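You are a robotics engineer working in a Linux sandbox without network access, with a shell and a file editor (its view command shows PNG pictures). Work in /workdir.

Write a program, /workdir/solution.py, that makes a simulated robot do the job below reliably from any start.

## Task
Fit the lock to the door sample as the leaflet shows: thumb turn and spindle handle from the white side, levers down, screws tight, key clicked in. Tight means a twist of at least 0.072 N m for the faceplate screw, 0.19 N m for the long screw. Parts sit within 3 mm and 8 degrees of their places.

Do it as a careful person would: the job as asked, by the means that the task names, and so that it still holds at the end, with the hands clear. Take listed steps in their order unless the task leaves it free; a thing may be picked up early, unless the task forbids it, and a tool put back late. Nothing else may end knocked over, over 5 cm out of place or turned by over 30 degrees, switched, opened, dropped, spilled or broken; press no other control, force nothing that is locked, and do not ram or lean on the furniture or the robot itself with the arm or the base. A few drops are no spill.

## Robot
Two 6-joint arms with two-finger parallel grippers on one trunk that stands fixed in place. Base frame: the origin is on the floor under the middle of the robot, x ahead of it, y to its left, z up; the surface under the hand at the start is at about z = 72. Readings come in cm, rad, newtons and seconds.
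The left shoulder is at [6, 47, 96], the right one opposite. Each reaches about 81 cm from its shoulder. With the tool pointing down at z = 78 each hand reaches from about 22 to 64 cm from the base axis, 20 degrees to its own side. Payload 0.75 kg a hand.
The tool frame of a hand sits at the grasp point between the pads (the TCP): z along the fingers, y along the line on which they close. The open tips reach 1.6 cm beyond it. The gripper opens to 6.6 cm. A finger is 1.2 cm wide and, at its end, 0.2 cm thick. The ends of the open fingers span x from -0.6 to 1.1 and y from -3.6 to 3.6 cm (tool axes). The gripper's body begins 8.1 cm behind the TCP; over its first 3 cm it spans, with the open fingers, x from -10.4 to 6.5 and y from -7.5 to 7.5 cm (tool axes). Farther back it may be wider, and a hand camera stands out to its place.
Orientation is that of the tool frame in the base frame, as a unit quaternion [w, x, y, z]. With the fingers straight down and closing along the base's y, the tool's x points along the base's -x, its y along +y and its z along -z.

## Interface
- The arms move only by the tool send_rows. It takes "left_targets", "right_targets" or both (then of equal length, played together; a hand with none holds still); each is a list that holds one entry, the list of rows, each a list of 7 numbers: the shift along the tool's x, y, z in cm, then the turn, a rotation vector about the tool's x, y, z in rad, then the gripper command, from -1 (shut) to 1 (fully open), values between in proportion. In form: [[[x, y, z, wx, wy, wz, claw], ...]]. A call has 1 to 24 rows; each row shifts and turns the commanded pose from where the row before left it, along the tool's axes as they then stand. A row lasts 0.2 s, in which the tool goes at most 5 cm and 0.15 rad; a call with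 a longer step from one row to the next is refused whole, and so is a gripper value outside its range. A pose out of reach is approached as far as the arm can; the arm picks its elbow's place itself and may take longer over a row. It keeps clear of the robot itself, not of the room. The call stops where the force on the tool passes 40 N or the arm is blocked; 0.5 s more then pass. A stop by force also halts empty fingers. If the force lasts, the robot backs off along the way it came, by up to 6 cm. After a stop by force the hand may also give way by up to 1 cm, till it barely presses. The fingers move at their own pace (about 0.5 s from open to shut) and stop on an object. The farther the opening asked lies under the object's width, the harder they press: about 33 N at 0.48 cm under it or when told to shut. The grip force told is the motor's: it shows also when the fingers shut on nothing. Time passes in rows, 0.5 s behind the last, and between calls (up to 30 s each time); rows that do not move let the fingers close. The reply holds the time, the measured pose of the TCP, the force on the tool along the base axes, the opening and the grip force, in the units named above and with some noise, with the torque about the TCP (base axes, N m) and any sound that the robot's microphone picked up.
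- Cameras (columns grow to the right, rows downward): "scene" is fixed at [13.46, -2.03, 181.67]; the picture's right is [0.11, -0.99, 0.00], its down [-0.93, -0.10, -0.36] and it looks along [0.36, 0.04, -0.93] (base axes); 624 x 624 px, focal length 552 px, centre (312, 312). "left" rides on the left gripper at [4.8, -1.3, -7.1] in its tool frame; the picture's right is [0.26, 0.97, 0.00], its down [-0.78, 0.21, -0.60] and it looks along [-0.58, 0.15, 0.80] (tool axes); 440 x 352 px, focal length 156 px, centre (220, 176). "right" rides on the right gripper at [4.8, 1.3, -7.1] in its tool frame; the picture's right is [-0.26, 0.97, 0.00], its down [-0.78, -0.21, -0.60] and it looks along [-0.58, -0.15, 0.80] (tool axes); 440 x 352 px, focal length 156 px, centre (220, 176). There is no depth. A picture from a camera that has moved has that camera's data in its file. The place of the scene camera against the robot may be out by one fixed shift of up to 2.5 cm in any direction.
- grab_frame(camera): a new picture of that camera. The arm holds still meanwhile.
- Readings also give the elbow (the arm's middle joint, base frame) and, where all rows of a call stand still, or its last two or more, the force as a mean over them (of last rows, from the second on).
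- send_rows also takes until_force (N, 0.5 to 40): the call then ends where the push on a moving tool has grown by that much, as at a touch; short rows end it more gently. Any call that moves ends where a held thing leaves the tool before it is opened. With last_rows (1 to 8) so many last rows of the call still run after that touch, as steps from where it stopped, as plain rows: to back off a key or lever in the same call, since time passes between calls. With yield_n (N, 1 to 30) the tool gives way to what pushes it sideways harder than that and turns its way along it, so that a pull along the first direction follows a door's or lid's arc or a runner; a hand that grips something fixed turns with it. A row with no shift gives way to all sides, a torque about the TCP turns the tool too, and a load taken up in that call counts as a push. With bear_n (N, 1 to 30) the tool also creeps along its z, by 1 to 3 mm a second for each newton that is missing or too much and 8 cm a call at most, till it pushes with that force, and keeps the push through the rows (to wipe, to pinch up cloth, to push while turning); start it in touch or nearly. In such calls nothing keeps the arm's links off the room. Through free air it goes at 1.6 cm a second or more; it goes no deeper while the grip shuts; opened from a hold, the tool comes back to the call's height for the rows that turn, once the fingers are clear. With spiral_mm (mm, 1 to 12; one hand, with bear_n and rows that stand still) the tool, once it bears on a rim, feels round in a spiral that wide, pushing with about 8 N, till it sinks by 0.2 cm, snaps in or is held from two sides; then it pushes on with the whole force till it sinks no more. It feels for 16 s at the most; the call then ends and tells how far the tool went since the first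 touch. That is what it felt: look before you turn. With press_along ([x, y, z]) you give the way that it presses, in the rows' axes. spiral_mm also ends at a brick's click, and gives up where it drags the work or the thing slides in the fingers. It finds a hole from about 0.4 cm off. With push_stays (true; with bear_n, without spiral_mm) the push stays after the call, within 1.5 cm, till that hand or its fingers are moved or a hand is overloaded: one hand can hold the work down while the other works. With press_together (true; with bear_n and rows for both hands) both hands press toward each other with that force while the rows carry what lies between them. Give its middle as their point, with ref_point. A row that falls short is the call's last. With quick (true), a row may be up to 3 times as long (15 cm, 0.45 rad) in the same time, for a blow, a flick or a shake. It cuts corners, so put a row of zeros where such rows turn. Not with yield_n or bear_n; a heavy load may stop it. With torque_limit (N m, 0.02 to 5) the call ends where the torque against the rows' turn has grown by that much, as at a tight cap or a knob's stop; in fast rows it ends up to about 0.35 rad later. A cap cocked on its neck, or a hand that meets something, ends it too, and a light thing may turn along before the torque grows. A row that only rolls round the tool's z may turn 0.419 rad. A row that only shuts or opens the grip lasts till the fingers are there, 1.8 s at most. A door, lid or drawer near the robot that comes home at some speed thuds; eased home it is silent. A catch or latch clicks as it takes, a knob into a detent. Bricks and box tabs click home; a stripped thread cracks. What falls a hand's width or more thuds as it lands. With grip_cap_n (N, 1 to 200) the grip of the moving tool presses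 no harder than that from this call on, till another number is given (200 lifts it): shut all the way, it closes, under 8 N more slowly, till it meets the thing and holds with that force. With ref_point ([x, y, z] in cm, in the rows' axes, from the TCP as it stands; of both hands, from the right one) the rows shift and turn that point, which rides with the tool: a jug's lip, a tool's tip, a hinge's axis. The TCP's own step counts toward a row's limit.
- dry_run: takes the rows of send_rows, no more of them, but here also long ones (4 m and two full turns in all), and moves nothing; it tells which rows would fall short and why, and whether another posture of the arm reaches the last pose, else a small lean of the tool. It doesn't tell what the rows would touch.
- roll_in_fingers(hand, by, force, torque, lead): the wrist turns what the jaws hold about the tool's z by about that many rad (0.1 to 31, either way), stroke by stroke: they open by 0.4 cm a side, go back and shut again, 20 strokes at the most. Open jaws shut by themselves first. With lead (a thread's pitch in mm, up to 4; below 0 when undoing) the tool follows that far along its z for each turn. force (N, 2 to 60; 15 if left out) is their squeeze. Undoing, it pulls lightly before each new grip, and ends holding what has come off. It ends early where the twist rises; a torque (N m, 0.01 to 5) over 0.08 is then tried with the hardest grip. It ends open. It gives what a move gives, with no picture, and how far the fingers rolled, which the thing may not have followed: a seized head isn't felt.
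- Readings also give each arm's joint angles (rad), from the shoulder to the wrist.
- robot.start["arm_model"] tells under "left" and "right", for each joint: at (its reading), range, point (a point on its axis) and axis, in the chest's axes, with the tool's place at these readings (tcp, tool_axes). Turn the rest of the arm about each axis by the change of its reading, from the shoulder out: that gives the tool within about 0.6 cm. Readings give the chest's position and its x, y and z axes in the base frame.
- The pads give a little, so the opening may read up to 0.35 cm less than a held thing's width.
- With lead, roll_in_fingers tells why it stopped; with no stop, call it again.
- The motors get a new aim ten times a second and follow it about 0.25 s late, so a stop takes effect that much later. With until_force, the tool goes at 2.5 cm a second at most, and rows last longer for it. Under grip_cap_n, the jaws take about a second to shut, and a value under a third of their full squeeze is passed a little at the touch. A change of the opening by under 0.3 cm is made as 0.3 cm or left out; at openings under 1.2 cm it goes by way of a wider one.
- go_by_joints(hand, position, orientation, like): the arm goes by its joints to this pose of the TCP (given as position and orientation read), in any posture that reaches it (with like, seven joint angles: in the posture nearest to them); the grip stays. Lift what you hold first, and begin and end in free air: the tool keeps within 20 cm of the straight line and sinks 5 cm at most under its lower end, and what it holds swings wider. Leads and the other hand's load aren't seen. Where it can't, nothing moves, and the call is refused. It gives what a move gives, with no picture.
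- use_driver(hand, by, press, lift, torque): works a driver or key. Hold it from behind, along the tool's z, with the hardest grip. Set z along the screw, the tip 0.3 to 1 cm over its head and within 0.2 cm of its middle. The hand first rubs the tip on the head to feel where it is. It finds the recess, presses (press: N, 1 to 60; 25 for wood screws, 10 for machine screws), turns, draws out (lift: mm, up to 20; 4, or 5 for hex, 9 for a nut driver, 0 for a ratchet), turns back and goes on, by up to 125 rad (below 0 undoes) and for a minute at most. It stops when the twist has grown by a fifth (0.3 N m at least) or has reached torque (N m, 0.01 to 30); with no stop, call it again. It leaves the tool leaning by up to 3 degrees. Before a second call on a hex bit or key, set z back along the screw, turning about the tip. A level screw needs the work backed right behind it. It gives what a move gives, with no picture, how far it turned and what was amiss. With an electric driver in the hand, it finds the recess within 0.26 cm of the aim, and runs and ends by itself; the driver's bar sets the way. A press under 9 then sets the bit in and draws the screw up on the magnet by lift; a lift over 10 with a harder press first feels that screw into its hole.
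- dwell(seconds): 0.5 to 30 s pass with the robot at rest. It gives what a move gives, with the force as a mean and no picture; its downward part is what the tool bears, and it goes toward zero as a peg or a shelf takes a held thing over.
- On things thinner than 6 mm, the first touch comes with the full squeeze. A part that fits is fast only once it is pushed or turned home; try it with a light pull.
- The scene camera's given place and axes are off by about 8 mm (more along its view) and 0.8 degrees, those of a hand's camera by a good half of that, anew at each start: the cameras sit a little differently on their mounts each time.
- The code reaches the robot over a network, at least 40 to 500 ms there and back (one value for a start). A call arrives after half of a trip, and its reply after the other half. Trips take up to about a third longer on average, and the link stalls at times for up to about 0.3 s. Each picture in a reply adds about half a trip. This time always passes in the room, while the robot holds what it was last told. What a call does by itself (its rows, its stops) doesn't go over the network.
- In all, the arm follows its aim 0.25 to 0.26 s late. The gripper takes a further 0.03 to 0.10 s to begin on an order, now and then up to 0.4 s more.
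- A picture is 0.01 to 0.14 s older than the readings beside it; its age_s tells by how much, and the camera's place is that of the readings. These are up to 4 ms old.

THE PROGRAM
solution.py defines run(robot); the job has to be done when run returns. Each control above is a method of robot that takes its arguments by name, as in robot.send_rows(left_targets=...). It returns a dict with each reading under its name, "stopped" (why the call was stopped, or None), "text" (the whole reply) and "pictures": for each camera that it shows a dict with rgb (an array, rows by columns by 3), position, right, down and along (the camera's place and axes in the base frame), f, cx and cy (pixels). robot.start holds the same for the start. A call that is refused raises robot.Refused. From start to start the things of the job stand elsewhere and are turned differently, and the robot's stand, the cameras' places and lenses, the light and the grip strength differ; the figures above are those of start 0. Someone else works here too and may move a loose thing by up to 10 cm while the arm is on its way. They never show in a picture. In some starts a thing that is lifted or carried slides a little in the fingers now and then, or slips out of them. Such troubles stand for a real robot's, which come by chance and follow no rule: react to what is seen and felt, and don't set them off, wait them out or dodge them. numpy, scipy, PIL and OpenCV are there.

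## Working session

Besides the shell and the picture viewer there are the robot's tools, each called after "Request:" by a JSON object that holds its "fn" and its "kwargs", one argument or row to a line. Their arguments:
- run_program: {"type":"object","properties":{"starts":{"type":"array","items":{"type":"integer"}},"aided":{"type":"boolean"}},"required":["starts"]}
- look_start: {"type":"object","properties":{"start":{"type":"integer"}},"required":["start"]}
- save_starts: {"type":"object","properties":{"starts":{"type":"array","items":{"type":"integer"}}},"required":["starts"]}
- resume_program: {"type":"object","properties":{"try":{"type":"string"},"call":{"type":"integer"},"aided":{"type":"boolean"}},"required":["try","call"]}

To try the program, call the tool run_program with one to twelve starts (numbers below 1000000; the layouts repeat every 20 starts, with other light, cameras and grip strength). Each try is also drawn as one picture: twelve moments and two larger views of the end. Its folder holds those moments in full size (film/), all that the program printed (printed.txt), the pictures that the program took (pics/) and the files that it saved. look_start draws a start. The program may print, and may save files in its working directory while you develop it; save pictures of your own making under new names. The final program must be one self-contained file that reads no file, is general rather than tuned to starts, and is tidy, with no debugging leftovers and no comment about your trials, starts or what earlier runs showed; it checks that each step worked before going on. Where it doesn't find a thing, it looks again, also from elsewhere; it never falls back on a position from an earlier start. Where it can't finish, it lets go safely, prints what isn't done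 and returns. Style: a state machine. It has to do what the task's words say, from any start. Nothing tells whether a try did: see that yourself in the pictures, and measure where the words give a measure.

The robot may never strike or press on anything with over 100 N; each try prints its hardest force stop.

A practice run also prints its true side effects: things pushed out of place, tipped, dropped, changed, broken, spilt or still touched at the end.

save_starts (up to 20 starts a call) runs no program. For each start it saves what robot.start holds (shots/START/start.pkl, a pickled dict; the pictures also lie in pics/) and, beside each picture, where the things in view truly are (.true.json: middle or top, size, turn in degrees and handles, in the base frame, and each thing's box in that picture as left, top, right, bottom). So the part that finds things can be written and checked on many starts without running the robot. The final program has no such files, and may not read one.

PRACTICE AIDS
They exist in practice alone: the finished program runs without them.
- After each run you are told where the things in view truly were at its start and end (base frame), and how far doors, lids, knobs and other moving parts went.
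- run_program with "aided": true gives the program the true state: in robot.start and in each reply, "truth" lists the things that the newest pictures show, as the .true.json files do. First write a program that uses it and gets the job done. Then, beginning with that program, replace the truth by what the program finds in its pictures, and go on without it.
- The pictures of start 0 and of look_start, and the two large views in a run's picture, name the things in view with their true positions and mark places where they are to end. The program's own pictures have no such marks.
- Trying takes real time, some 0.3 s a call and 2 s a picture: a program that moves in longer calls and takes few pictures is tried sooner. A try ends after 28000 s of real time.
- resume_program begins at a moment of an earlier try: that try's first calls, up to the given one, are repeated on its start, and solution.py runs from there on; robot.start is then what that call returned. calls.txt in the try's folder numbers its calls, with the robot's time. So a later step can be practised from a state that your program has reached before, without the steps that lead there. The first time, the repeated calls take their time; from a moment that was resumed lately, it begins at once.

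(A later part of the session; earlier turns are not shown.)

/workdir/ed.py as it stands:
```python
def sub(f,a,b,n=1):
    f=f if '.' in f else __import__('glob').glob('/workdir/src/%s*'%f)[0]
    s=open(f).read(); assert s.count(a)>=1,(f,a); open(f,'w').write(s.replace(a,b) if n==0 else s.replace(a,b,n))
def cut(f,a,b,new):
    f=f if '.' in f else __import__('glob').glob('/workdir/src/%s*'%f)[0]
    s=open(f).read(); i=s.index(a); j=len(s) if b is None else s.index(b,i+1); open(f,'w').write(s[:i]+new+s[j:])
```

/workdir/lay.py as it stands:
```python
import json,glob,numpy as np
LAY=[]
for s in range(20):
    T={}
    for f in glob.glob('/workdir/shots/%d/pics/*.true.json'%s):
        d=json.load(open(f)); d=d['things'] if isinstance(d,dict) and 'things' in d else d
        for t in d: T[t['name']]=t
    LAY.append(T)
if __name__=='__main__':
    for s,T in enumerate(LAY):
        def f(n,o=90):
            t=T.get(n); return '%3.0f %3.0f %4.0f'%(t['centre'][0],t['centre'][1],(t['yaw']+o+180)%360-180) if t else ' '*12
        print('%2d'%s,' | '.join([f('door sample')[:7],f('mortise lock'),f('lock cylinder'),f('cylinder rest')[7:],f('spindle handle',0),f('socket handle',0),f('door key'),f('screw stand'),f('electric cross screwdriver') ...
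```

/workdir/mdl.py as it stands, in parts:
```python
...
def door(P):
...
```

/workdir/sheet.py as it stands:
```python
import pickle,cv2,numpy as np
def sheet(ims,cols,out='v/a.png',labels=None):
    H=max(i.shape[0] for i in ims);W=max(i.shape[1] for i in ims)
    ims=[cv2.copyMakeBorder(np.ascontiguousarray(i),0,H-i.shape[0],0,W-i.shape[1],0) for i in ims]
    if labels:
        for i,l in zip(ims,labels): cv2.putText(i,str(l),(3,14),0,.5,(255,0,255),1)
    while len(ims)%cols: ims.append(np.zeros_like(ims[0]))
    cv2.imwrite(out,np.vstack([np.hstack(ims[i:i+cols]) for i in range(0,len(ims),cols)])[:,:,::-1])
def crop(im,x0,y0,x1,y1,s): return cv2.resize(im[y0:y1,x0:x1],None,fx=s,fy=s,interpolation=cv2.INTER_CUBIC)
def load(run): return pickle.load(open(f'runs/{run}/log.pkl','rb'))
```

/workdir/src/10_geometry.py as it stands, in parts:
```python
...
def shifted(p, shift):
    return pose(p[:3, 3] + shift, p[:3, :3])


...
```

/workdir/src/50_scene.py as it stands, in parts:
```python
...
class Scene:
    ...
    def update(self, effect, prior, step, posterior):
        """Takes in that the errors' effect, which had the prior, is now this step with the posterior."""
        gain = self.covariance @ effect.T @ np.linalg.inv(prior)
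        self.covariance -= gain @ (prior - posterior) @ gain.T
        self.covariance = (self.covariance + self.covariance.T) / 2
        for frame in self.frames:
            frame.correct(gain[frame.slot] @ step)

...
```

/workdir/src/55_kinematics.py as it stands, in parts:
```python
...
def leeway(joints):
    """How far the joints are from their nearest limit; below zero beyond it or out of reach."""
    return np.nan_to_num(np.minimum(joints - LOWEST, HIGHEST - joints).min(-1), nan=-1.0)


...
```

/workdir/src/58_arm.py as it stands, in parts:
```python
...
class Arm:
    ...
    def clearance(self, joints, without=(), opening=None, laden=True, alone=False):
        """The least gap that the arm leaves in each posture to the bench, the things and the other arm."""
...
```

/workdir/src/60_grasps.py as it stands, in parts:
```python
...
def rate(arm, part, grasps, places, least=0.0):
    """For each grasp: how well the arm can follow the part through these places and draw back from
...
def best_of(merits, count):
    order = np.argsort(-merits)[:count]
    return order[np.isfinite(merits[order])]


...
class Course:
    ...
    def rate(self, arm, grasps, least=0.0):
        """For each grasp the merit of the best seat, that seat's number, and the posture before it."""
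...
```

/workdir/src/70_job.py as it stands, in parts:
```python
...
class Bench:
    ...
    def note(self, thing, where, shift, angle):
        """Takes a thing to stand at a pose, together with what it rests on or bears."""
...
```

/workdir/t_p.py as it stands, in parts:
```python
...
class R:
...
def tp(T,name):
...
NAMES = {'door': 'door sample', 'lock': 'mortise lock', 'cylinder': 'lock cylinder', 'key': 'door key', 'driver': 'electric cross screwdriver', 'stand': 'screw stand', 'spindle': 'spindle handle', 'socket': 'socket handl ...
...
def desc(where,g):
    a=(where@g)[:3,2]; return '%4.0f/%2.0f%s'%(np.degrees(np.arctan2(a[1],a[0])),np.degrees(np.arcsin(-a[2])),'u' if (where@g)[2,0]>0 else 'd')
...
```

Request:
{"fn": "run_program", "kwargs": {
  "starts": [24,25,26,27,28,29,30,31,32,34,36,39],
  "aided": true
}}

```text
start 24: the program ran to its end; ended at 18 s after 12 calls; force stops 0; side effects: none; picture: runs/069_start24/film.png
truly, at the start (base frame, cm): mortise lock middle [48.1, 12.3, 77.5], turned -116.0 degrees; lock cylinder middle [65.7, 34.1, 74.5], turned -122.0 degrees; spindle handle middle [50.6, 36.4, 72.9], turned 19.0 degrees; socket handle middle [49.7, -21.6, 72.9], turned 27.0 degrees; door key middle [67.1, -17.9, 74.4], turned -87.0 degrees; faceplate screw middle [44.6, -31.4, 76.8], turned -88.0 degrees; faceplate screw middle [44.7, -35.4, 76.8], turned -88.0 degrees; long screw middle [44.8, -39.4, 75.4], turned -88.0 degrees; lock holder middle [48.1, 12.3, 74.0], turned -116.0 degrees; door sample middle [57.0, -5.0, 81.2], turned -90.0 degrees; screw stand middle [44.7, -35.4, 74.2], turned -88.0 degrees; electric cross screwdriver middle [70.8, -31.0, 87.9], turned -86.0 degrees
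truly, at the end (base frame, cm): mortise lock middle [48.1, 12.3, 77.5], turned -116.0 degrees; lock cylinder middle [65.7, 34.1, 74.5], turned -122.0 degrees; spindle handle middle [50.6, 36.4, 72.9], turned 19.0 degrees; socket handle middle [49.7, -21.6, 72.9], turned 27.0 degrees; door key middle [67.1, -17.9, 74.4], turned -87.0 degrees; faceplate screw middle [44.6, -31.4, 76.8], turned -88.0 degrees; faceplate screw middle [44.7, -35.4, 76.8], turned -88.0 degrees; long screw middle [44.8, -39.4, 75.4], turned -88.0 degrees; screw stand middle [44.7, -35.4, 74.2], turned -88.0 degrees; electric cross screwdriver middle [70.8, -31.0, 87.9], turned -86.0 degrees; way bar (green end pushed in: it drives in; red: o middle [70.3, -31.0, 82.8], slid to 0.5 (shut -0.5, open 0.5); lock holder middle [48.1, 12.3, 74.0], turned -116.0 degrees; electric cross screwdriver shaft middle [70.9, -31.0, 77.5], turned to -0.0 degrees (shut 0.0, open 360.0); cylinder rest middle [66.7, 33.5, 73.0], turned -55.0 degrees
truly, parts that move: way bar (green end pushed in: it drives in; red: o slides from -5 (shut) to 5 (open) mm: 5 at the start, 5 to 5 on the way, 5 at the end; electric cross screwdriver shaft turns from 0 (shut) to 360 (open) degrees: -0 at the start, -0 to -0 on the way, -0 at the end
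  fit0 c0 l fingers 0.90/258 [0.39 -0.53 -0.12 | 0.4 0.2 0.1] chi 2.1
  fit1 c0 r fingers 0.88/266 [0.23 0.34 0.11 | 0.0 -0.0 -0.1] chi 1.1
cpu 2

start 25: the program ran to its end; ended at 20 s after 12 calls; force stops 0; side effects: none; picture: runs/069_start25/film.png
truly, at the start (base frame, cm): mortise lock middle [54.8, 26.2, 77.5], turned -106.0 degrees; lock cylinder middle [55.3, 42.5, 74.5], turned -175.0 degrees; spindle handle middle [39.7, 40.7, 72.9], turned -7.0 degrees; socket handle middle [52.7, -14.6, 72.9], turned 21.0 degrees; door key middle [67.0, -17.1, 74.4], turned -93.0 degrees; faceplate screw middle [44.6, -28.0, 76.8], turned -104.0 degrees; faceplate screw middle [43.7, -31.9, 76.8], turned -104.0 degrees; electric cross screwdriver middle [57.4, -27.1, 87.9], turned -79.0 degrees; way bar (green end pushed in: it drives in; red: o middle [57.0, -27.2, 82.8], slid to 0.5 (shut -0.5, open 0.5); screw stand middle [43.7, -31.9, 74.2], turned -104.0 degrees; electric cross screwdriver shaft middle [57.5, -27.1, 77.5], turned to -0.0 degrees (shut 0.0, open 360.0); door sample middle [57.0, 5.0, 81.2], turned -90.0 degrees; tool block middle [57.6, -27.1, 75.5], turned -79.0 degrees; key rest middle [67.0, -17.3, 73.0], turned -93.0 degrees
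truly, at the end (base frame, cm): mortise lock middle [54.8, 26.2, 77.5], turned -106.0 degrees; lock cylinder middle [55.3, 42.5, 74.5], turned -175.0 degrees; spindle handle middle [39.7, 40.7, 72.9], turned -7.0 degrees; socket handle middle [52.7, -14.6, 72.9], turned 21.0 degrees; door key middle [67.0, -17.1, 74.4], turned -93.0 degrees; faceplate screw middle [44.6, -28.0, 76.8], turned -104.0 degrees; faceplate screw middle [43.7, -31.9, 76.8], turned -104.0 degrees; long screw middle [42.7, -35.8, 75.4], turned -104.0 degrees; electric cross screwdriver middle [57.4, -27.1, 87.9], turned -79.0 degrees; way bar (green end pushed in: it drives in; red: o middle [57.0, -27.2, 82.8], slid to 0.5 (shut -0.5, open 0.5); screw stand middle [43.7, -31.9, 74.2], turned -104.0 degrees; electric cross screwdriver shaft middle [57.5, -27.1, 77.5], turned to -0.0 degrees (shut 0.0, open 360.0); cylinder rest middle [55.4, 41.4, 73.0], turned -108.0 degrees; tool block middle [57.6, -27.1, 75.5], turned -79.0 degrees; lock holder middle [54.8, 26.2, 74.0], turned -106.0 degrees
truly, parts that move: way bar (green end pushed in: it drives in; red: o slides from -5 (shut) to 5 (open) mm: 5 at the start, 5 to 5 on the way, 5 at the end; electric cross screwdriver shaft turns from 0 (shut) to 360 (open) degrees: -0 at the start, -0 to -0 on the way, -0 at the end
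  fit0 c0 l fingers 0.85/243 [0.51 -0.26 -0.42 | 0.1 -0.0 -0.3] chi 1.9
  fit1 c0 r fingers 0.84/262 [-0.88 0.09 0.47 | 0.2 0.4 -0.4] chi 2.8
cpu 3

start 26: the program ran to its end; ended at 18 s after 12 calls; force stops 0; side effects: none; picture: runs/069_start26/film.png
truly, at the start (base frame, cm): mortise lock middle [58.0, 28.2, 77.5], turned -99.0 degrees; lock cylinder middle [62.0, 42.2, 74.5], turned -146.0 degrees; spindle handle middle [37.9, 49.0, 72.9], turned 7.0 degrees; socket handle middle [40.4, -8.7, 72.9], turned 0.0 degrees; door key middle [54.3, -10.3, 74.4], turned -63.0 degrees; door sample middle [52.0, 10.0, 81.2], turned -90.0 degrees; screw stand middle [45.0, -23.5, 74.2], turned -76.0 degrees; electric cross screwdriver middle [55.9, -29.0, 87.9], turned -126.0 degrees; key rest middle [54.4, -10.4, 73.0], turned -63.0 degrees; lock holder middle [58.0, 28.2, 74.0], turned -99.0 degrees
truly, at the end (base frame, cm): mortise lock middle [58.0, 28.2, 77.5], turned -99.0 degrees; lock cylinder middle [62.0, 42.2, 74.5], turned -146.0 degrees; spindle handle middle [37.9, 49.0, 72.9], turned 7.0 degrees; socket handle middle [40.4, -8.7, 72.9], turned 0.0 degrees; door key middle [54.3, -10.3, 74.4], turned -63.0 degrees; electric cross screwdriver middle [55.9, -29.0, 87.9], turned -126.0 degrees; screw stand middle [45.0, -23.5, 74.2], turned -76.0 degrees; tool block middle [56.0, -29.0, 75.5], turned -126.0 degrees; lock holder middle [58.0, 28.2, 74.0], turned -99.0 degrees; cylinder rest middle [62.6, 41.3, 73.0], turned -79.0 degrees; door sample middle [52.0, 10.0, 81.2], turned -90.0 degrees
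truly, parts that move: way bar (green end pushed in: it drives in; red: o slides from -5 (shut) to 5 (open) mm: 5 at the start, 5 to 5 on the way, 5 at the end
  fit0 c0 l fingers 0.91/248 [0.49 0.21 -0.25 | -0.1 0.3 0.6] chi 2.2
  fit1 c0 r fingers 0.92/257 [-0.25 0.39 0.52 | 0.0 0.7 0.3] chi 2.5
cpu 3

start 27: the program ran to its end; ended at 21 s after 12 calls; force stops 0; side effects: none; picture: runs/069_start27/film.png
truly, at the start (base frame, cm): mortise lock middle [54.2, 16.2, 77.5], turned -78.0 degrees; lock cylinder middle [57.5, 32.1, 74.5], turned -174.0 degrees; spindle handle middle [44.7, 33.9, 72.9], turned -8.0 degrees; socket handle middle [40.8, -21.8, 72.9], turned 27.0 degrees; door key middle [62.3, -28.9, 74.4], turned -91.0 degrees; door sample middle [57.0, -5.0, 81.2], turned -90.0 degrees; screw stand middle [44.4, -35.0, 74.2], turned -94.0 degrees; lock holder middle [54.2, 16.2, 74.0], turned -78.0 degrees; cylinder rest middle [57.6, 31.0, 73.0], turned -107.0 degrees; key rest middle [62.3, -29.1, 73.0], turned -91.0 degrees
truly, at the end (base frame, cm): mortise lock middle [54.2, 16.2, 77.5], turned -78.0 degrees; lock cylinder middle [57.5, 32.1, 74.5], turned -174.0 degrees; spindle handle middle [44.7, 33.9, 72.9], turned -8.0 degrees; socket handle middle [40.8, -21.8, 72.9], turned 27.0 degrees; door key middle [62.3, -28.9, 74.4], turned -91.0 degrees; long screw middle [44.1, -39.0, 75.4], turned -94.0 degrees; screw stand middle [44.4, -35.0, 74.2], turned -94.0 degrees; electric cross screwdriver middle [71.2, -36.1, 87.9], turned -81.0 degrees; cylinder rest middle [57.6, 31.0, 73.0], turned -107.0 degrees; way bar (green end pushed in: it drives in; red: o middle [70.7, -36.2, 82.8], slid to 0.5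 (shut -0.5, open 0.5); key rest middle [62.3, -29.1, 73.0], turned -91.0 degrees; lock holder middle [54.2, 16.2, 74.0], turned -78.0 degrees; tool block middle [71.3, -36.1, 75.5], turned -81.0 degrees
truly, parts that move: way bar (green end pushed in: it drives in; red: o slides from -5 (shut) to 5 (open) mm: 5 at the start, 5 to 5 on the way, 5 at the end
  fit0 c0 l fingers 0.90/254 [0.24 0.24 -0.22 | 0.3 0.2 0.4] chi 1.6
  fit1 c0 r fingers 0.86/267 [-0.10 -0.30 0.54 | 0.5 0.5 -0.1] chi 2.5
cpu 3

start 28: the program ran to its end; ended at 18 s after 12 calls; force stops 0; side effects: none; picture: runs/069_start28/film.png
truly, at the start (base frame, cm): mortise lock middle [60.7, 16.6, 77.5], turned -74.0 degrees; lock cylinder middle [67.3, 31.0, 74.5], turned -149.0 degrees; spindle handle middle [46.4, 33.2, 72.9], turned -20.0 degrees; socket handle middle [49.7, -28.2, 72.9], turned 20.0 degrees; door key middle [55.2, -18.8, 74.4], turned -80.0 degrees; faceplate screw middle [54.6, -37.5, 76.8], turned -103.0 degrees; faceplate screw middle [53.7, -41.4, 76.8], turned -103.0 degrees; long screw middle [52.8, -45.3, 75.4], turned -103.0 degrees; door sample middle [57.0, -5.0, 81.2], turned -90.0 degrees; key rest middle [55.3, -18.9, 73.0], turned -80.0 degrees; lock holder middle [60.7, 16.6, 74.0], turned -74.0 degrees; screw stand middle [53.7, -41.4, 74.2], turned -103.0 degrees; electric cross screwdriver middle [70.2, -37.1, 87.9], turned -90.0 degrees; way bar (green end pushed in: it drives in; red: o middle [69.7, -37.1, 82.8], slid to 0.5 (shut -0.5, open 0.5); cylinder rest middle [67.9, 30.1, 73.0], turned -82.0 degrees; electric cross screwdriver shaft middle [70.3, -37.1, 77.5], turned to -0.0 degrees (shut 0.0, open 360.0)
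truly, at the end (base frame, cm): mortise lock middle [60.7, 16.6, 77.5], turned -74.0 degrees; lock cylinder middle [67.3, 31.0, 74.5], turned -149.0 degrees; spindle handle middle [46.4, 33.2, 72.9], turned -20.0 degrees; socket handle middle [49.7, -28.2, 72.9], turned 20.0 degrees; door key middle [55.2, -18.8, 74.4], turned -80.0 degrees; faceplate screw middle [54.6, -37.5, 76.8], turned -103.0 degrees; faceplate screw middle [53.7, -41.4, 76.8], turned -103.0 degrees; long screw middle [52.8, -45.3, 75.4], turned -103.0 degrees; screw stand middle [53.7, -41.4, 74.2], turned -103.0 degrees; electric cross screwdriver middle [70.2, -37.1, 87.9], turned -90.0 degrees; way bar (green end pushed in: it drives in; red: o middle [69.7, -37.1, 82.8], slid to 0.5 (shut -0.5, open 0.5); key rest middle [55.3, -18.9, 73.0], turned -80.0 degrees; electric cross screwdriver shaft middle [70.3, -37.1, 77.5], turned to -0.0 degrees (shut 0.0, open 360.0); tool block middle [70.3, -37.1, 75.5], turned -90.0 degrees
truly, parts that move: way bar (green end pushed in: it drives in; red: o slides from -5 (shut) to 5 (open) mm: 5 at the start, 5 to 5 on the way, 5 at the end; electric cross screwdriver shaft turns from 0 (shut) to 360 (open) degrees: -0 at the start, -0 to -0 on the way, -0 at the end
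  fit0 c0 l fingers 0.90/275 [-0.09 0.13 0.35 | -0.4 0.2 -0.1] chi 1.5
  fit1 c0 r fingers 0.88/239 [0.90 0.21 -0.26 | 0.2 0.1 0.4] chi 2.6
cpu 2

start 29: the program ran to its end; ended at 17 s after 12 calls; force stops 0; side effects: none; picture: runs/069_start29/film.png
truly, at the start (base frame, cm): mortise lock middle [53.4, 19.5, 77.5], turned -100.0 degrees; lock cylinder middle [57.4, 38.4, 74.5], turned -123.0 degrees; spindle handle middle [40.6, 34.6, 72.9], turned -32.0 degrees; socket handle middle [44.9, -19.2, 72.9], turned 33.0 degrees; door key middle [59.3, -14.9, 74.4], turned -119.0 degrees; door sample middle [52.0, 0.0, 81.2], turned -90.0 degrees; key rest middle [59.2, -15.0, 73.0], turned -119.0 degrees; screw stand middle [47.3, -37.6, 74.2], turned -104.0 degrees; lock holder middle [53.4, 19.5, 74.0], turned -100.0 degrees; electric cross screwdriver middle [65.7, -34.1, 87.9], turned -88.0 degrees; way bar (green end pushed in: it drives in; red: o middle [65.2, -34.1, 82.8], slid to 0.5 (shut -0.5, open 0.5)
truly, at the end (base frame, cm): mortise lock middle [53.4, 19.5, 77.5], turned -100.0 degrees; lock cylinder middle [57.4, 38.4, 74.5], turned -123.0 degrees; spindle handle middle [40.6, 34.6, 72.9], turned -32.0 degrees; socket handle middle [44.9, -19.2, 72.9], turned 33.0 degrees; door key middle [59.3, -14.9, 74.4], turned -119.0 degrees; screw stand middle [47.3, -37.6, 74.2], turned -104.0 degrees; electric cross screwdriver middle [65.7, -34.1, 87.9], turned -88.0 degrees; way bar (green end pushed in: it drives in; red: o middle [65.2, -34.1, 82.8], slid to 0.5 (shut -0.5, open 0.5); cylinder rest middle [58.3, 37.8, 73.0], turned -56.0 degrees; lock holder middle [53.4, 19.5, 74.0], turned -100.0 degrees;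 tool block middle [65.8, -34.1, 75.5], turned -88.0 degrees
truly, parts that move: way bar (green end pushed in: it drives in; red: o slides from -5 (shut) to 5 (open) mm: 5 at the start, 5 to 5 on the way, 5 at the end
  fit0 c0 l fingers 0.90/257 [0.27 0.04 -0.21 | -0.1 0.2 -0.4] chi 1.4
  fit1 c0 r fingers 0.79/270 [-0.15 -0.47 -0.02 | 0.1 0.3 -0.2] chi 1.5
cpu 3

start 30: the program ran to its end; ended at 17 s after 12 calls; force stops 0; side effects: none; picture: runs/069_start30/film.png
truly, at the start (base frame, cm): mortise lock middle [62.8, 24.8, 77.5], turned -68.0 degrees; lock cylinder middle [61.4, 44.5, 74.5], turned -145.0 degrees; spindle handle middle [48.2, 42.7, 72.9], turned 23.0 degrees; socket handle middle [39.9, -11.5, 72.9], turned 16.0 degrees; door key middle [53.3, -18.4, 74.4], turned -99.0 degrees; faceplate screw middle [41.5, -28.9, 76.8], turned -51.0 degrees; faceplate screw middle [44.0, -32.1, 76.8], turned -51.0 degrees; long screw middle [46.5, -35.2, 75.4], turned -51.0 degrees; electric cross screwdriver middle [56.2, -29.6, 87.9], turned -74.0 degrees; door sample middle [57.0, 5.0, 81.2], turned -90.0 degrees; key rest middle [53.2, -18.6, 73.0], turned -99.0 degrees; way bar (green end pushed in: it drives in; red: o middle [55.8, -29.8, 82.8], slid to 0.5 (shut -0.5, open 0.5); screw stand middle [44.0, -32.1, 74.2], turned -51.0 degrees; lock holder middle [62.8, 24.8, 74.0], turned -68.0 degrees; tool block middle [56.3, -29.6, 75.5], turned -74.0 degrees; cylinder rest middle [62.0, 43.6, 73.0], turned -78.0 degrees
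truly, at the end (base frame, cm): mortise lock middle [62.8, 24.8, 77.5], turned -68.0 degrees; lock cylinder middle [61.4, 44.5, 74.5], turned -145.0 degrees; spindle handle middle [48.2, 42.7, 72.9], turned 23.0 degrees; socket handle middle [39.9, -11.5, 72.9], turned 16.0 degrees; door key middle [53.3, -18.4, 74.4], turned -99.0 degrees; electric cross screwdriver middle [56.2, -29.6, 87.9], turned -74.0 degrees; screw stand middle [44.0, -32.1, 74.2], turned -51.0 degrees; tool block middle [56.3, -29.6, 75.5], turned -74.0 degrees; cylinder rest middle [62.0, 43.6, 73.0], turned -78.0 degrees; key rest middle [53.2, -18.6, 73.0], turned -99.0 degrees; lock holder middle [62.8, 24.8, 74.0], turned -68.0 degrees
truly, parts that move: way bar (green end pushed in: it drives in; red: o slides from -5 (shut) to 5 (open) mm: 5 at the start, 5 to 5 on the way, 5 at the end
  fit0 c0 l fingers 0.84/214 [0.64 0.25 -0.92 | -0.0 -0.3 -0.1] chi 3.0
  fit1 c0 r fingers 0.78/251 [0.54 0.47 -0.10 | 0.4 -0.5 -0.3] chi 2.4
cpu 2

start 31: the program ran to its end; ended at 21 s after 12 calls; force stops 0; side effects: none; picture: runs/069_start31/film.png
truly, at the start (base frame, cm): mortise lock middle [42.3, 16.6, 77.5], turned -102.0 degrees; lock cylinder middle [54.2, 43.0, 74.5], turned -178.0 degrees; spindle handle middle [41.7, 34.7, 72.9], turned 2.0 degrees; socket handle middle [47.4, -21.6, 72.9], turned 7.0 degrees; door key middle [67.6, -18.3, 74.4], turned -93.0 degrees; faceplate screw middle [46.7, -34.6, 76.8], turned -95.0 degrees; faceplate screw middle [46.3, -38.6, 76.8], turned -95.0 degrees; long screw middle [46.0, -42.6, 75.4], turned -95.0 degrees; lock holder middle [42.3, 16.6, 74.0], turned -102.0 degrees; door sample middle [52.0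, 0.0, 81.2], turned -90.0 degrees; screw stand middle [46.3, -38.6, 74.2], turned -95.0 degrees; electric cross screwdriver middle [67.1, -33.2, 87.9], turned -109.0 degrees
truly, at the end (base frame, cm): mortise lock middle [42.3, 16.6, 77.5], turned -102.0 degrees; lock cylinder middle [54.2, 43.0, 74.5], turned -178.0 degrees; spindle handle middle [41.7, 34.7, 72.9], turned 2.0 degrees; socket handle middle [47.4, -21.6, 72.9], turned 7.0 degrees; door key middle [67.6, -18.3, 74.4], turned -93.0 degrees; faceplate screw middle [46.7, -34.6, 76.8], turned -95.0 degrees; faceplate screw middle [46.3, -38.6, 76.8], turned -95.0 degrees; long screw middle [46.0, -42.6, 75.4], turned -95.0 degrees; screw stand middle [46.3, -38.6, 74.2], turned -95.0 degrees; electric cross screwdriver middle [67.1, -33.2, 87.9], turned -109.0 degrees; cylinder rest middle [54.2, 42.0, 73.0], turned -111.0 degrees; way bar (green end pushed in: it drives in; red: o middle [66.7, -33.1, 82.8], slid to 0.5 (shut -0.5, open 0.5); lock holder middle [42.3, 16.6, 74.0], turned -102.0 degrees; electric cross screwdriver shaft middle [67.2, -33.2, 77.5], turned to -0.0 degrees (shut 0.0, open 360.0); tool block middle [67.2, -33.2, 75.5], turned -109.0 degrees; leaflet middle [73.1, 35.9, 85.3], turned -82.0 degrees
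truly, parts that move: way bar (green end pushed in: it drives in; red: o slides from -5 (shut) to 5 (open) mm: 5 at the start, 5 to 5 on the way, 5 at the end; electric cross screwdriver shaft turns from 0 (shut) to 360 (open) degrees: -0 at the start, -0 to -0 on the way, -0 at the end
  fit0 c0 l fingers 0.90/254 [-0.21 -0.63 -0.28 | 0.0 0.1 -0.2] chi 1.8
  fit1 c0 r fingers 0.87/259 [-0.38 0.17 0.63 | 0.0 0.1 0.4] chi 2.1
cpu 2

start 32: the program ran to its end; ended at 18 s after 12 calls; force stops 0; side effects: none; picture: runs/069_start32/film.png
truly, at the start (base frame, cm): mortise lock middle [39.9, 17.8, 77.5], turned -106.0 degrees; lock cylinder middle [56.3, 26.3, 74.5], turned -143.0 degrees; spindle handle middle [37.3, 38.8, 72.9], turned -8.0 degrees; socket handle middle [41.2, -18.1, 72.9], turned -10.0 degrees; door key middle [54.8, -20.4, 74.4], turned -53.0 degrees; faceplate screw middle [48.7, -28.5, 76.8], turned -111.0 degrees; faceplate screw middle [47.3, -32.2, 76.8], turned -111.0 degrees; long screw middle [45.9, -36.0, 75.4], turned -111.0 degrees; lock holder middle [39.9, 17.8, 74.0], turned -106.0 degrees; door sample middle [52.0, 0.0, 81.2], turned -90.0 degrees; key rest middle [54.9, -20.5, 73.0], turned -53.0 degrees; screw stand middle [47.3, -32.2, 74.2], turned -111.0 degrees; cylinder rest middle [56.9, 25.5, 73.0], turned -76.0 degrees; electric cross screwdriver middle [66.4, -36.1, 87.9], turned -69.0 degrees; way bar (green end pushed in: it drives in; red: o middle [65.9, -36.3, 82.8], slid to 0.5 (shut -0.5, open 0.5)
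truly, at the end (base frame, cm): mortise lock middle [39.9, 17.8, 77.5], turned -106.0 degrees; lock cylinder middle [56.3, 26.3, 74.5], turned -143.0 degrees; spindle handle middle [37.3, 38.8, 72.9], turned -8.0 degrees; socket handle middle [41.2, -18.1, 72.9], turned -10.0 degrees; electric cross screwdriver middle [66.4, -36.1, 87.9], turned -69.0 degrees; screw stand middle [47.3, -32.2, 74.2], turned -111.0 degrees; way bar (green end pushed in: it drives in; red: o middle [65.9, -36.3, 82.8], slid to 0.5 (shut -0.5, open 0.5); lock holder middle [39.9, 17.8, 74.0], turned -106.0 degrees; cylinder rest middle [56.9, 25.5, 73.0], turned -76.0 degrees; tool block middle [66.5, -36.1, 75.5], turned -69.0 degrees
truly, parts that move: way bar (green end pushed in: it drives in; red: o slides from -5 (shut) to 5 (open) mm: 5 at the start, 5 to 5 on the way, 5 at the end
  fit0 c0 l fingers 0.82/275 [-0.09 0.07 0.40 | 0.3 0.1 0.4] chi 1.7
  fit1 c0 r fingers 0.86/270 [-0.38 -0.12 -0.11 | -0.2 0.2 0.3] chi 1.4
cpu 2

start 34: the program ran to its end; ended at 17 s after 12 calls; force stops 0; side effects: none; picture: runs/069_start34/film.png
truly, at the start (base frame, cm): mortise lock middle [55.6, 22.2, 77.5], turned -115.0 degrees; lock cylinder middle [61.2, 42.2, 74.5], turned -165.0 degrees; spindle handle middle [46.6, 36.2, 72.9], turned 0.0 degrees; socket handle middle [48.8, -11.3, 72.9], turned -32.0 degrees; door key middle [66.3, -13.1, 74.4], turned -54.0 degrees; faceplate screw middle [39.8, -28.0, 76.8], turned -63.0 degrees; faceplate screw middle [41.6, -31.6, 76.8], turned -63.0 degrees; long screw middle [43.4, -35.2, 75.4], turned -63.0 degrees; electric cross screwdriver middle [57.0, -30.8, 87.9], turned -126.0 degrees; screw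 stand middle [41.6, -31.6, 74.2], turned -63.0 degrees; door sample middle [57.0, 5.0, 81.2], turned -90.0 degrees; way bar (green end pushed in: it drives in; red: o middle [56.6, -30.6, 82.8], slid to 0.5 (shut -0.5, open 0.5); tool block middle [57.1, -30.9, 75.5], turned -126.0 degrees; lock holder middle [55.6, 22.2, 74.0], turned -115.0 degrees; key rest middle [66.4, -13.2, 73.0], turned -54.0 degrees
truly, at the end (base frame, cm): mortise lock middle [55.6, 22.2, 77.5], turned -115.0 degrees; lock cylinder middle [61.2, 42.2, 74.5], turned -165.0 degrees; spindle handle middle [46.6, 36.2, 72.9], turned 0.0 degrees; socket handle middle [48.8, -11.3, 72.9], turned -32.0 degrees; door key middle [66.3, -13.1, 74.4], turned -54.0 degrees; faceplate screw middle [39.8, -28.0, 76.8], turned -63.0 degrees; faceplate screw middle [41.6, -31.6, 76.8], turned -63.0 degrees; electric cross screwdriver middle [57.0, -30.8, 87.9], turned -126.0 degrees; screw stand middle [41.6, -31.6, 74.2], turned -63.0 degrees; tool block middle [57.1, -30.9, 75.5], turned -126.0 degrees; cylinder rest middle [61.4, 41.2, 73.0], turned -98.0 degrees; lock holder middle [55.6, 22.2, 74.0], turned -115.0 degrees
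truly, parts that move: way bar (green end pushed in: it drives in; red: o slides from -5 (shut) to 5 (open) mm: 5 at the start, 5 to 5 on the way, 5 at the end
  fit0 c0 l fingers 0.89/260 [-0.39 -0.52 0.44 | -0.2 0.5 -0.1] chi 2.3
  fit1 c0 r fingers 0.89/245 [0.05 0.02 -0.49 | -0.0 0.0 0.1] chi 1.2
cpu 2

start 36: the program ran to its end; ended at 21 s after 12 calls; force stops 0; side effects: none; picture: runs/069_start36/film.png
truly, at the start (base frame, cm): mortise lock middle [53.9, 23.6, 77.5], turned -98.0 degrees; lock cylinder middle [70.4, 36.3, 74.5], turned -141.0 degrees; spindle handle middle [52.6, 41.7, 72.9], turned 29.0 degrees; socket handle middle [50.1, -8.9, 72.9], turned 9.0 degrees; door key middle [60.5, -19.6, 74.4], turned -74.0 degrees; faceplate screw middle [44.1, -23.1, 76.8], turned -54.0 degrees; faceplate screw middle [46.5, -26.3, 76.8], turned -54.0 degrees; long screw middle [48.8, -29.5, 75.4], turned -54.0 degrees; screw stand middle [46.5, -26.3, 74.2], turned -54.0 degrees; door sample middle [62.0, 5.0, 81.2], turned -90.0 degrees; electric cross screwdriver middle [61.8, -34.7, 87.9], turned -59.0 degrees; key rest middle [60.6, -19.7, 73.0], turned -74.0 degrees; way bar (green end pushed in: it drives in; red: o middle [61.4, -34.9, 82.8], slid to 0.5 (shut -0.5, open 0.5); tool block middle [61.9, -34.6, 75.5], turned -59.0 degrees
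truly, at the end (base frame, cm): mortise lock middle [53.9, 23.6, 77.5], turned -98.0 degrees; lock cylinder middle [70.4, 36.3, 74.5], turned -141.0 degrees; spindle handle middle [52.6, 41.7, 72.9], turned 29.0 degrees; socket handle middle [50.1, -8.9, 72.9], turned 9.0 degrees; electric cross screwdriver middle [61.8, -34.7, 87.9], turned -59.0 degrees; way bar (green end pushed in: it drives in; red: o middle [61.4, -34.9, 82.8], slid to 0.5 (shut -0.5, open 0.5); screw stand middle [46.5, -26.3, 74.2], turned -54.0 degrees; tool block middle [61.9, -34.6, 75.5], turned -59.0 degrees; lock holder middle [53.9, 23.6, 74.0], turned -98.0 degrees; key rest middle [60.6, -19.7, 73.0], turned -74.0 degrees
truly, parts that move: way bar (green end pushed in: it drives in; red: o slides from -5 (shut) to 5 (open) mm: 5 at the start, 5 to 5 on the way, 5 at the end
  fit0 c0 l fingers 0.89/272 [-0.34 0.32 -0.12 | 0.2 -0.1 -0.5] chi 1.9
  fit1 c0 r fingers 0.89/218 [0.55 -0.04 -0.81 | -0.0 0.3 -0.2] chi 2.6
cpu 3

start 39: the program ran to its end; ended at 17 s after 12 calls; force stops 0; side effects: none; picture: runs/069_start39/film.png
truly, at the start (base frame, cm): mortise lock middle [58.2, 24.6, 77.5], turned -121.0 degrees; lock cylinder middle [60.5, 45.1, 74.5], turned -123.0 degrees; spindle handle middle [46.4, 43.5, 72.9], turned 21.0 degrees; socket handle middle [42.2, -17.9, 72.9], turned 17.0 degrees; door key middle [53.0, -16.1, 74.4], turned -60.0 degrees; long screw middle [43.5, -36.9, 75.4], turned -105.0 degrees; key rest middle [53.1, -16.2, 73.0], turned -60.0 degrees; electric cross screwdriver middle [58.1, -32.7, 87.9], turned -56.0 degrees; screw stand middle [44.6, -33.0, 74.2], turned -105.0 degrees; door sample middle [57.0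, 5.0, 81.2], turned -90.0 degrees; way bar (green end pushed in: it drives in; red: o middle [57.7, -33.0, 82.8], slid to 0.5 (shut -0.5, open 0.5); lock holder middle [58.2, 24.6, 74.0], turned -121.0 degrees; tool block middle [58.2, -32.6, 75.5], turned -56.0 degrees
truly, at the end (base frame, cm): mortise lock middle [58.2, 24.6, 77.5], turned -121.0 degrees; lock cylinder middle [60.5, 45.1, 74.5], turned -123.0 degrees; spindle handle middle [46.4, 43.5, 72.9], turned 21.0 degrees; socket handle middle [42.2, -17.9, 72.9], turned 17.0 degrees; door key middle [53.0, -16.1, 74.4], turned -60.0 degrees; long screw middle [43.5, -36.9, 75.4], turned -105.0 degrees; electric cross screwdriver middle [58.1, -32.7, 87.9], turned -56.0 degrees; way bar (green end pushed in: it drives in; red: o middle [57.7, -33.0, 82.8], slid to 0.5 (shut -0.5, open 0.5); screw stand middle [44.6, -33.0, 74.2], turned -105.0 degrees; tool block middle [58.2, -32.6, 75.5], turned -56.0 degrees; cylinder rest middle [61.4, 44.5, 73.0], turned -56.0 degrees; lock holder middle [58.2, 24.6, 74.0], turned -121.0 degrees; key rest middle [53.1, -16.2, 73.0], turned -60.0 degrees
truly, parts that move: way bar (green end pushed in: it drives in; red: o slides from -5 (shut) to 5 (open) mm: 5 at the start, 5 to 5 on the way, 5 at the end
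  fit0 c0 l fingers 0.90/269 [-0.02 -0.25 -0.10 | 0.3 0.3 0.3] chi 1.4
  fit1 c0 r fingers 0.86/233 [0.20 -0.22 -0.59 | -0.1 0.4 0.2] chi 2.0
cpu 2
```

```bash
cd /workdir; python3 -c "
from sheet import *
ims=[]
for s in (25,36):
    L=load('068_start%d'%s) if s<24 else load('069_start%d'%s)
    ims+=[np.asarray(l['reply']['pictures'][l['arm']]['rgb'],np.uint8) for l in L[:6]]
sheet(ims,3)
"
```

```text
(no output)
```

View /workdir/v/a.png

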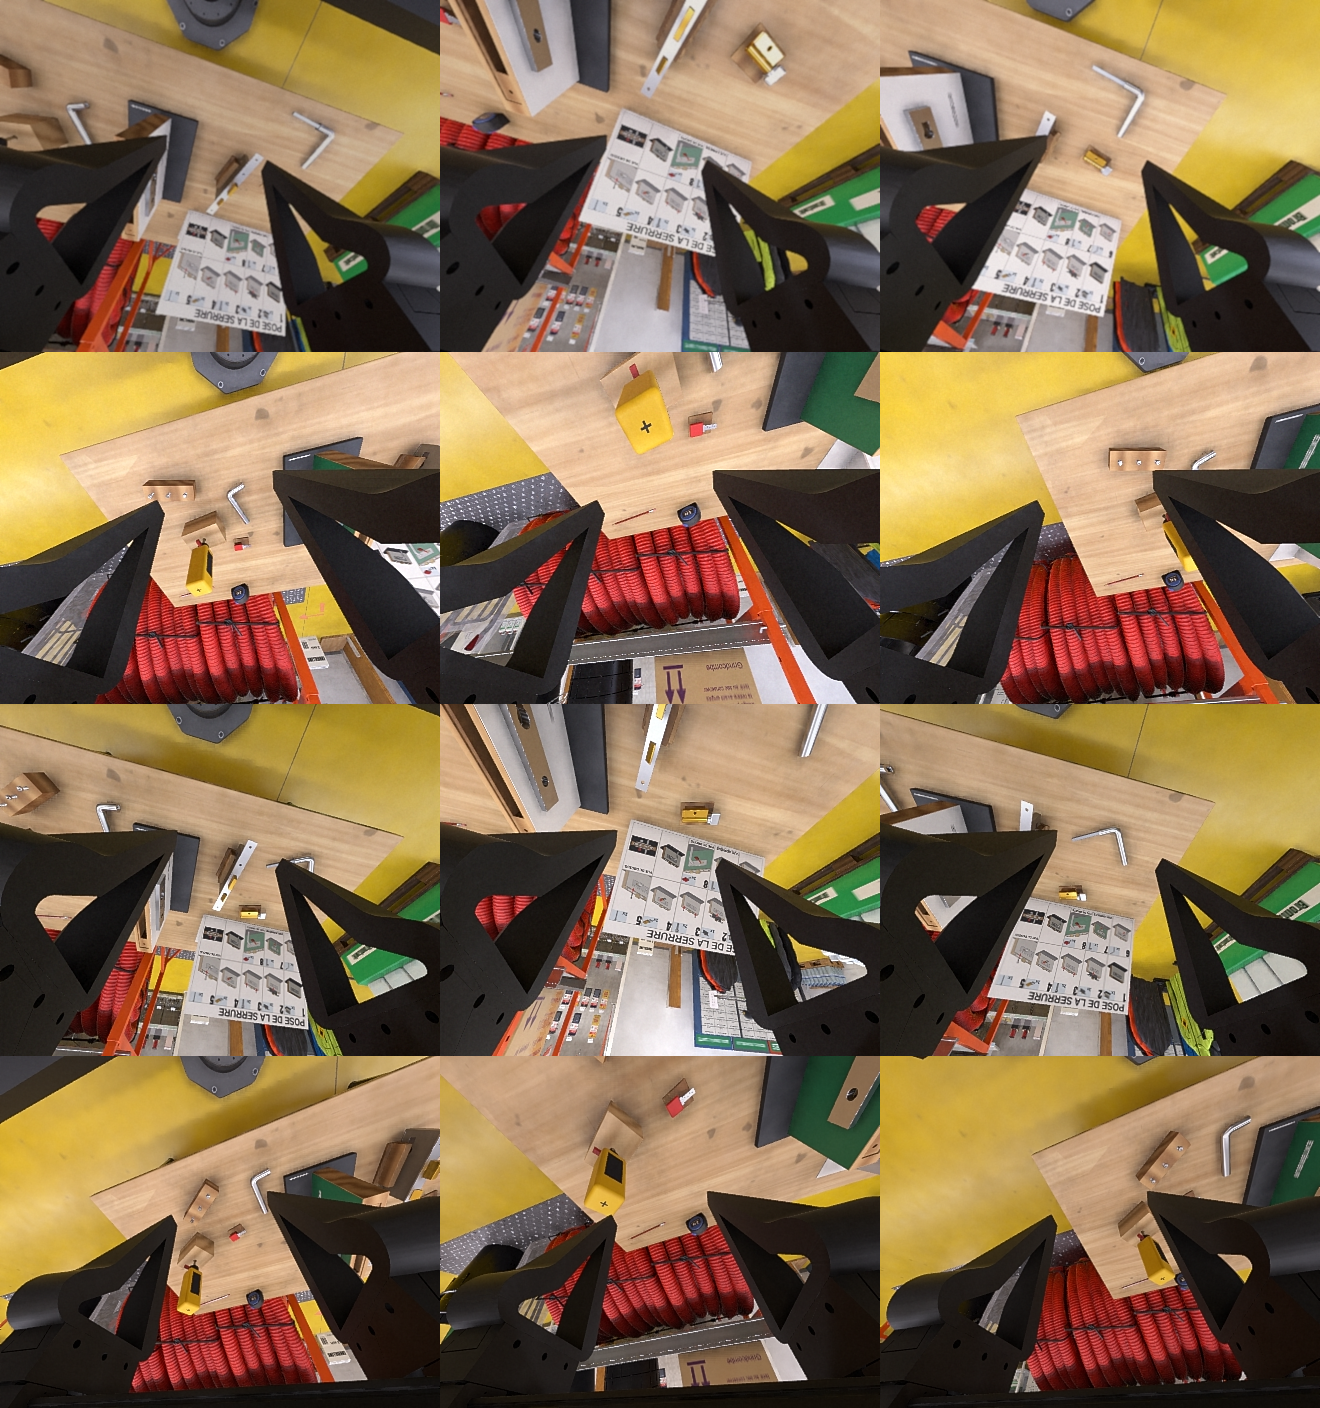

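```bash
cd /workdir && python3 - <<'EOF'
from ed import *
sub('lay.py',"    LAY.append(T)","""    for f in glob.glob('/workdir/runs/06[89]_start%d/log.pkl'%(s+20)): T.update(__import__('pickle').load(open(f,'rb'))[-1]['truth'])
    LAY.append(T)""")
EOF
python3 lay.py; python3 t_p.py; python3 -c "
from lay import *
print(sorted({k for T in LAY for k in T}))
for n in ('leaflet','tape measure','pencil'):
  for T in LAY[:12]:
    for k in T:
      if n in k: print(k,T[k]); break
    else: continue
    break
"
```

```text
 0  52   0 |  52  18   18 |  58  41  -64 |     3 |  43  37   12 |  36 -20   26 |  68 -19   -8 |  49 -38   33 |  68 -36   13 |  80  27   -6
 1  52  -5 |  51  13   21 |  50  32  -63 |     4 |  37  31   -2 |  35 -20    4 |  50 -25   -3 |  48 -36    9 |  60 -37   14 |  83  12   -1
 2  57   5 |  48  20  -18 |  67  45  -82 |   -15 |  46  42    5 |  40 -14  -10 |  64 -19    7 |  42 -33    8 |  58 -34   22 |  87  26   -3
 3  57   0 |  48  19   -5 |  63  37  -73 |    -6 |  48  40   34 |  43 -14   -6 |  60 -19  -17 |  44 -35   -3 |  59 -40   -6 |  81  34    1
 4  57  -5 |  48  12  -26 |  66  34  -32 |    35 |  51  36   19 |  50 -22   27 |  67 -18    3 |  45 -35    2 |  71 -31    4 |  84  24    4
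 5  57   5 |  55  26  -16 |  55  42  -85 |   -18 |  40  41   -7 |  53 -15   21 |  67 -17   -3 |  44 -32  -14 |  57 -27   11 |  86  37   -5
 6  52  10 |  58  28   -9 |  62  42  -56 |    11 |  38  49    7 |  40  -9    0 |  54 -10   27 |  45 -24   14 |  56 -29  -36 |  82  42    2
 7  57  -5 |  54  16   12 |  58  32  -84 |   -17 |  45  34   -8 |  41 -22   27 |  62 -29   -1 |  44 -35   -4 |  71 -36    9 |  80  31   -5
 8  57  -5 |  61  17   16 |  67  31  -59 |     8 |  46  33  -20 |  50 -28   20 |  55 -19   10 |  54 -41  -13 |  70 -37    0 |  84  28   -2
 9  52   0 |  53  20  -10 |  57  38  -33 |    34 |  41  35  -32 |  45 -19   33 |  59 -15  -29 |  47 -38  -14 |  66 -34    2 |  81  30    4
10  57   5 |  63  25   22 |  61  44  -55 |    12 |  48  43   23 |  40 -12   16 |  53 -18   -9 |  44 -32   39 |  56 -30   16 |  86  33    1
11  52   0 |  42  17  -12 |  54  43  -88 |   -21 |  42  35    2 |  47 -22    7 |  68 -18   -3 |  46 -39   -5 |  67 -33  -19 |  73  36    8
12  52   0 |  40  18  -16 |  56  26  -53 |    14 |  37  39   -8 |  41 -18  -10 |  55 -20   37 |  47 -32  -21 |  66 -36   21 |  81  26    6
13  57  -5 |  55  17   13 |  59  38 -103 |       |  39  31   -8 |  53 -22  -16 |  70 -20    4 |  47 -38  -14 |  65 -36   19 |             
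14  57   5 |  56  22  -25 |  61  42  -75 |    -8 |  47  36    0 |  49 -11  -32 |  66 -13   36 |  42 -32   27 |  57 -31  -36 |  86  21   -5
15  52   5 |  58  22   26 |  51  47 -100 |       |  37  38  -14 |  46 -10  -10 |  63 -15  -39 |  46 -35  -28 |  60 -27  -29 |             
16  62   5 |  54  24   -8 |  70  36  -51 |    16 |  53  42   29 |  50  -9    9 |  60 -20   16 |  46 -26   36 |  62 -35   31 |  87  40   -2
17  57   0 |  45  22   -1 |  58  41  -95 |       |  45  38   -1 |  50 -15   10 |  66 -16    6 |              |              |             
18  57  -5 |  54   9    5 |  56  35  -75 |    -8 |  41  26   11 |  45 -23   20 |  58 -18   -9 |  45 -36  -13 |  61 -37   -7 |             
19  57   5 |  58  25  -31 |  60  45  -33 |    34 |  46  44   21 |  42 -18   17 |  53 -16   30 |  45 -33  -15 |  58 -33   34 |  87  29   -4
 0 52  0| -72/30u 5.9 5.2| -57/30d 5.4 4.7|  13/10d 2.0 1.6| -87/45u 3.6 5.2|R  40/52d 2.5/0.2/2.5  90/35u|R 129/90u -3/-8/-1 -90/45u|R-154/90u -3/-8/-1  90/35u 12s
 1 49 -5| -69/20d 6.0 4.9|  99/30d 5.2 5.4|  14/10d 2.0 1.6| -86/40u 5.2 5.4|R  87/80d 2.5/0.2/2.5  90/35u|R 115/90u -3/-8/-1 -90/45u|R-176/90u -3/-8/-1  90/40u 15s
 2 53  5|-108/35u 6.0 5.3|  98/30d 5.4 3.4|  31/10u 2.1 1.4|R -61/70d 3.2/3.2/3.1 -90/35u|R   7/45d 5.4/0.2/2.5  90/35u|R 122/90u -3/-8/-1 -90/35u|R 170/90u -3/-8/-1  90/35u 11s
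 3 54  0| -95/30u 6.0 4.7|  87/30d 5.4 4.5|  -6/10u 1.9 3.0| -88/60u 1.3 3.8|R  73/60d 2.5/0.2/2.5  90/35u|R 151/90u -3/-8/-1 -90/40u|R 174/90u -3/-8/-1  90/35u 11s
 4 53 -5|-116/30u 4.7 4.0|  92/30d 5.4 5.1|   4/10u 2.0 3.3| -55/40u 4.1 5.2|R  41/59d 2.5/0.2/2.5  90/35u|R 136/90u -3/-8/-1 -90/35u|R-153/90u -3/-8/-1  90/35u 12s
 5 53  5|-106/50u 5.6 5.1| -14/30d 5.5 3.6| 101/10u 0.9 2.1|-108/50u 2.6 4.9|NONE 0 42|R 110/90u -3/-8/-0 -90/50u|R  21/75d -2/-8/-1  90/45u 7s
 6 48 10| -99/70d 5.6 5.2|  -1/30d 5.4 3.4|  54/10u 3.3 1.9| -79/45u 3.1 5.2|R  85/67d 2.5/0.2/2.5  90/35u|R 124/90u -3/-8/-1 -90/40u|R 180/90u -3/-8/-1  90/35u 9s
 7 53 -5| -78/30u 5.9 4.0|  86/30d 5.4 5.1|   9/10d 2.0 1.6|-107/55u 2.5 4.1|R  57/67d 2.5/0.2/2.5  90/35u|R 109/90u -3/-8/-1 -90/45u|R-153/90u -3/-8/-1  90/35u 12s
 8 53 -5| -74/30u 5.1 4.0| -13/30d 5.6 5.2|  -9/10u 2.1 2.2| -70/49u 1.1 3.6| 100/60u 3.1 4.8|R  97/90u -3/-8/-1 -90/45u|R-160/90u -3/-8/-1  90/35u 11s
 9 52  0|-100/40u 5.6 5.1|  76/30d 5.4 4.7|   2/10u 1.4 3.0| -56/40u 5.2 5.4|  61/50u 4.2 5.2|R  85/90u -3/-8/-1 -90/45u|R-147/90u -3/-8/-1  90/35u 10s
10 53  5| -68/45u 5.6 5.2| -51/30d 5.4 3.4| 106/10u 0.5 1.9| -78/45u 3.2 5.2|R -99/90u 2.5/0.2/2.5  90/35u|R 140/90u -3/-8/-1 -90/40u|R-164/90u -3/-8/-1  90/40u 9s
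11 52  0|-102/30u 6.0 5.2|  85/30d 5.4 4.7| -19/10u 3.1 3.2|-111/50u 2.7 4.9|R  -3/45u 5.4/0.2/2.5  90/35u|R 119/90u -3/-8/-1 -90/35u|R-173/90u -3/-8/-1  90/35u 11s
12 52  0|-106/30u 6.0 5.2|  69/30d 5.5 4.7|  21/10u 1.9 3.2| -76/45u 5.0 5.2|R -53/90d 2.5/0.2/2.5  90/35u|R 109/90u -3/-8/-1 -90/35u|R 170/90u -3/-8/-1  90/35u 11s
13 53 -5| -77/30u 5.9 4.0|  76/30d 5.4 5.1|  28/10u 2.3 2.5| -99/59u 0.9 3.1|R   4/45d 5.4/0.2/2.5  90/35u|R 109/90u -3/-8/-1 -90/45u|R 164/90u -3/-8/-1  90/35u 12s
14 53  5|-115/50u 4.4 5.1| 117/30d 5.4 3.4|  54/10u 3.3 2.1| -90/60u 1.6 3.8|R  36/45d 5.4/0.2/2.5  90/35u|R 117/90u -3/-8/-1 -90/45u|R 148/90u -3/-8/-1  90/40u 8s
15 49  5| -64/20d 6.0 5.2|  62/30d 5.5 4.3|  61/10u 3.3 3.0|-115/55u 3.3 4.7|R  -1/59d 2.5/0.2/2.5  90/35u|R 103/90u -3/-8/-1 -90/35u|R 170/90u -3/-8/-1  90/35u 10s
16 58  5| -98/35u 5.6 4.2|NONE 89 0|NONE 262 0|R -56/49u 3.1/3.2/3.1 -90/40u|R  55/74d 2.5/0.2/2.5  90/35u|R 146/90u -3/-8/-1 -90/40u|NONE 13 0 6s
17 54  0| -91/30u 6.0 4.7|??????????????????|??????????????????|-107/60u 1.5 3.8|R   6/45d 5.4/0.2/2.5  90/35u|R 116/90u -3/-8/-1 -90/40u|R-170/90u -3/-8/-1  90/35u 6s
18 53 -5| -85/30u 5.4 4.0|  77/30d 5.4 5.1|  -7/10u 2.8 3.0| -98/45u 3.6 4.9|R  81/60d 2.5/0.2/2.5  90/35u|R 128/90u -3/-8/-1 -90/35u|R-160/90u -3/-8/-1  90/45u 12s
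19 53  5|-110/44u 1.7 2.7| -15/30d 5.5 3.6|  34/10u 2.9 1.9| -56/45u 4.9 5.2|R 120/80d 2.5/0.2/2.5  90/35u|R 138/90u -3/-8/-0 -90/50u|R-163/90u -3/-8/-1  90/35u 9s
[93, 166, 869, 729, 640, 240, 1131, 1237]
['cylinder rest', 'door key', 'door sample', 'electric cross screwdriver', 'electric cross screwdriver shaft', 'faceplate screw', 'key rest', 'leaflet', 'lock cylinder', 'lock holder', 'long screw', 'mortise lock', 'pencil', 'screw stand', 'socket handle', 'spindle handle', 'tape measure', 'tool block', 'way bar (green end pushed in: it drives in; red: o']
leaflet {'name': 'leaflet', 'centre': [80.3, 26.9, 85.3], 'size': [42.0, 19.3, 26.5], 'yaw': -96.0, 'tilt': 0, 'foot_top_z': [72.0, 98.5]}
tape measure {'name': 'tape measure', 'centre': [87.0, -27.0, 75.3], 'size': [7.2, 3.2, 6.7], 'yaw': -70.0, 'tilt': 1, 'foot_top_z': [72.0, 78.7]}
pencil {'name': 'pencil', 'centre': [85.0, -36.0, 72.4], 'size': [17.2, 0.8, 0.8], 'yaw': -80.0, 'tilt': 0, 'foot_top_z': [72.0, 72.8]}
```

```bash
cd /workdir && cat > t_q.py <<'EOF'
from t_p import *
n=5; b=Bench(R(n)); T=LAY[n]
for a,nm in NAMES.items(): b.note(getattr(b,a),tp(T,nm),.3,2)
b.door.local=shifted(b.door.local,-4*X)
for gone in ((),(b.socket,)):
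    for g in gone: g.known=False
    p=b.key; r,j=rate(b.right,p,p.grasps,[shifted(p.pose,3*Z),p.pose],least=-1)
    for k in best_of(r,8):
        print(desc(p.pose,p.grasps[k]['pose']),p.grasps[k]['width'],r[k].round(1),b.right.clearance(j[k],[p],p.grasps[k]['opening'],laden=False,alone=True).round(2),leeway(j[k]).round(2))
    print()
EOF
python3 t_q.py
```

```text
  -3/45d 5.4 -1.4 [ 0.24 -0.44 -0.23] [0.11 0.04 0.17]

  -3/45d 5.4 -1.4 [ 0.24 -0.44 -0.23] [0.11 0.04 0.17]
```

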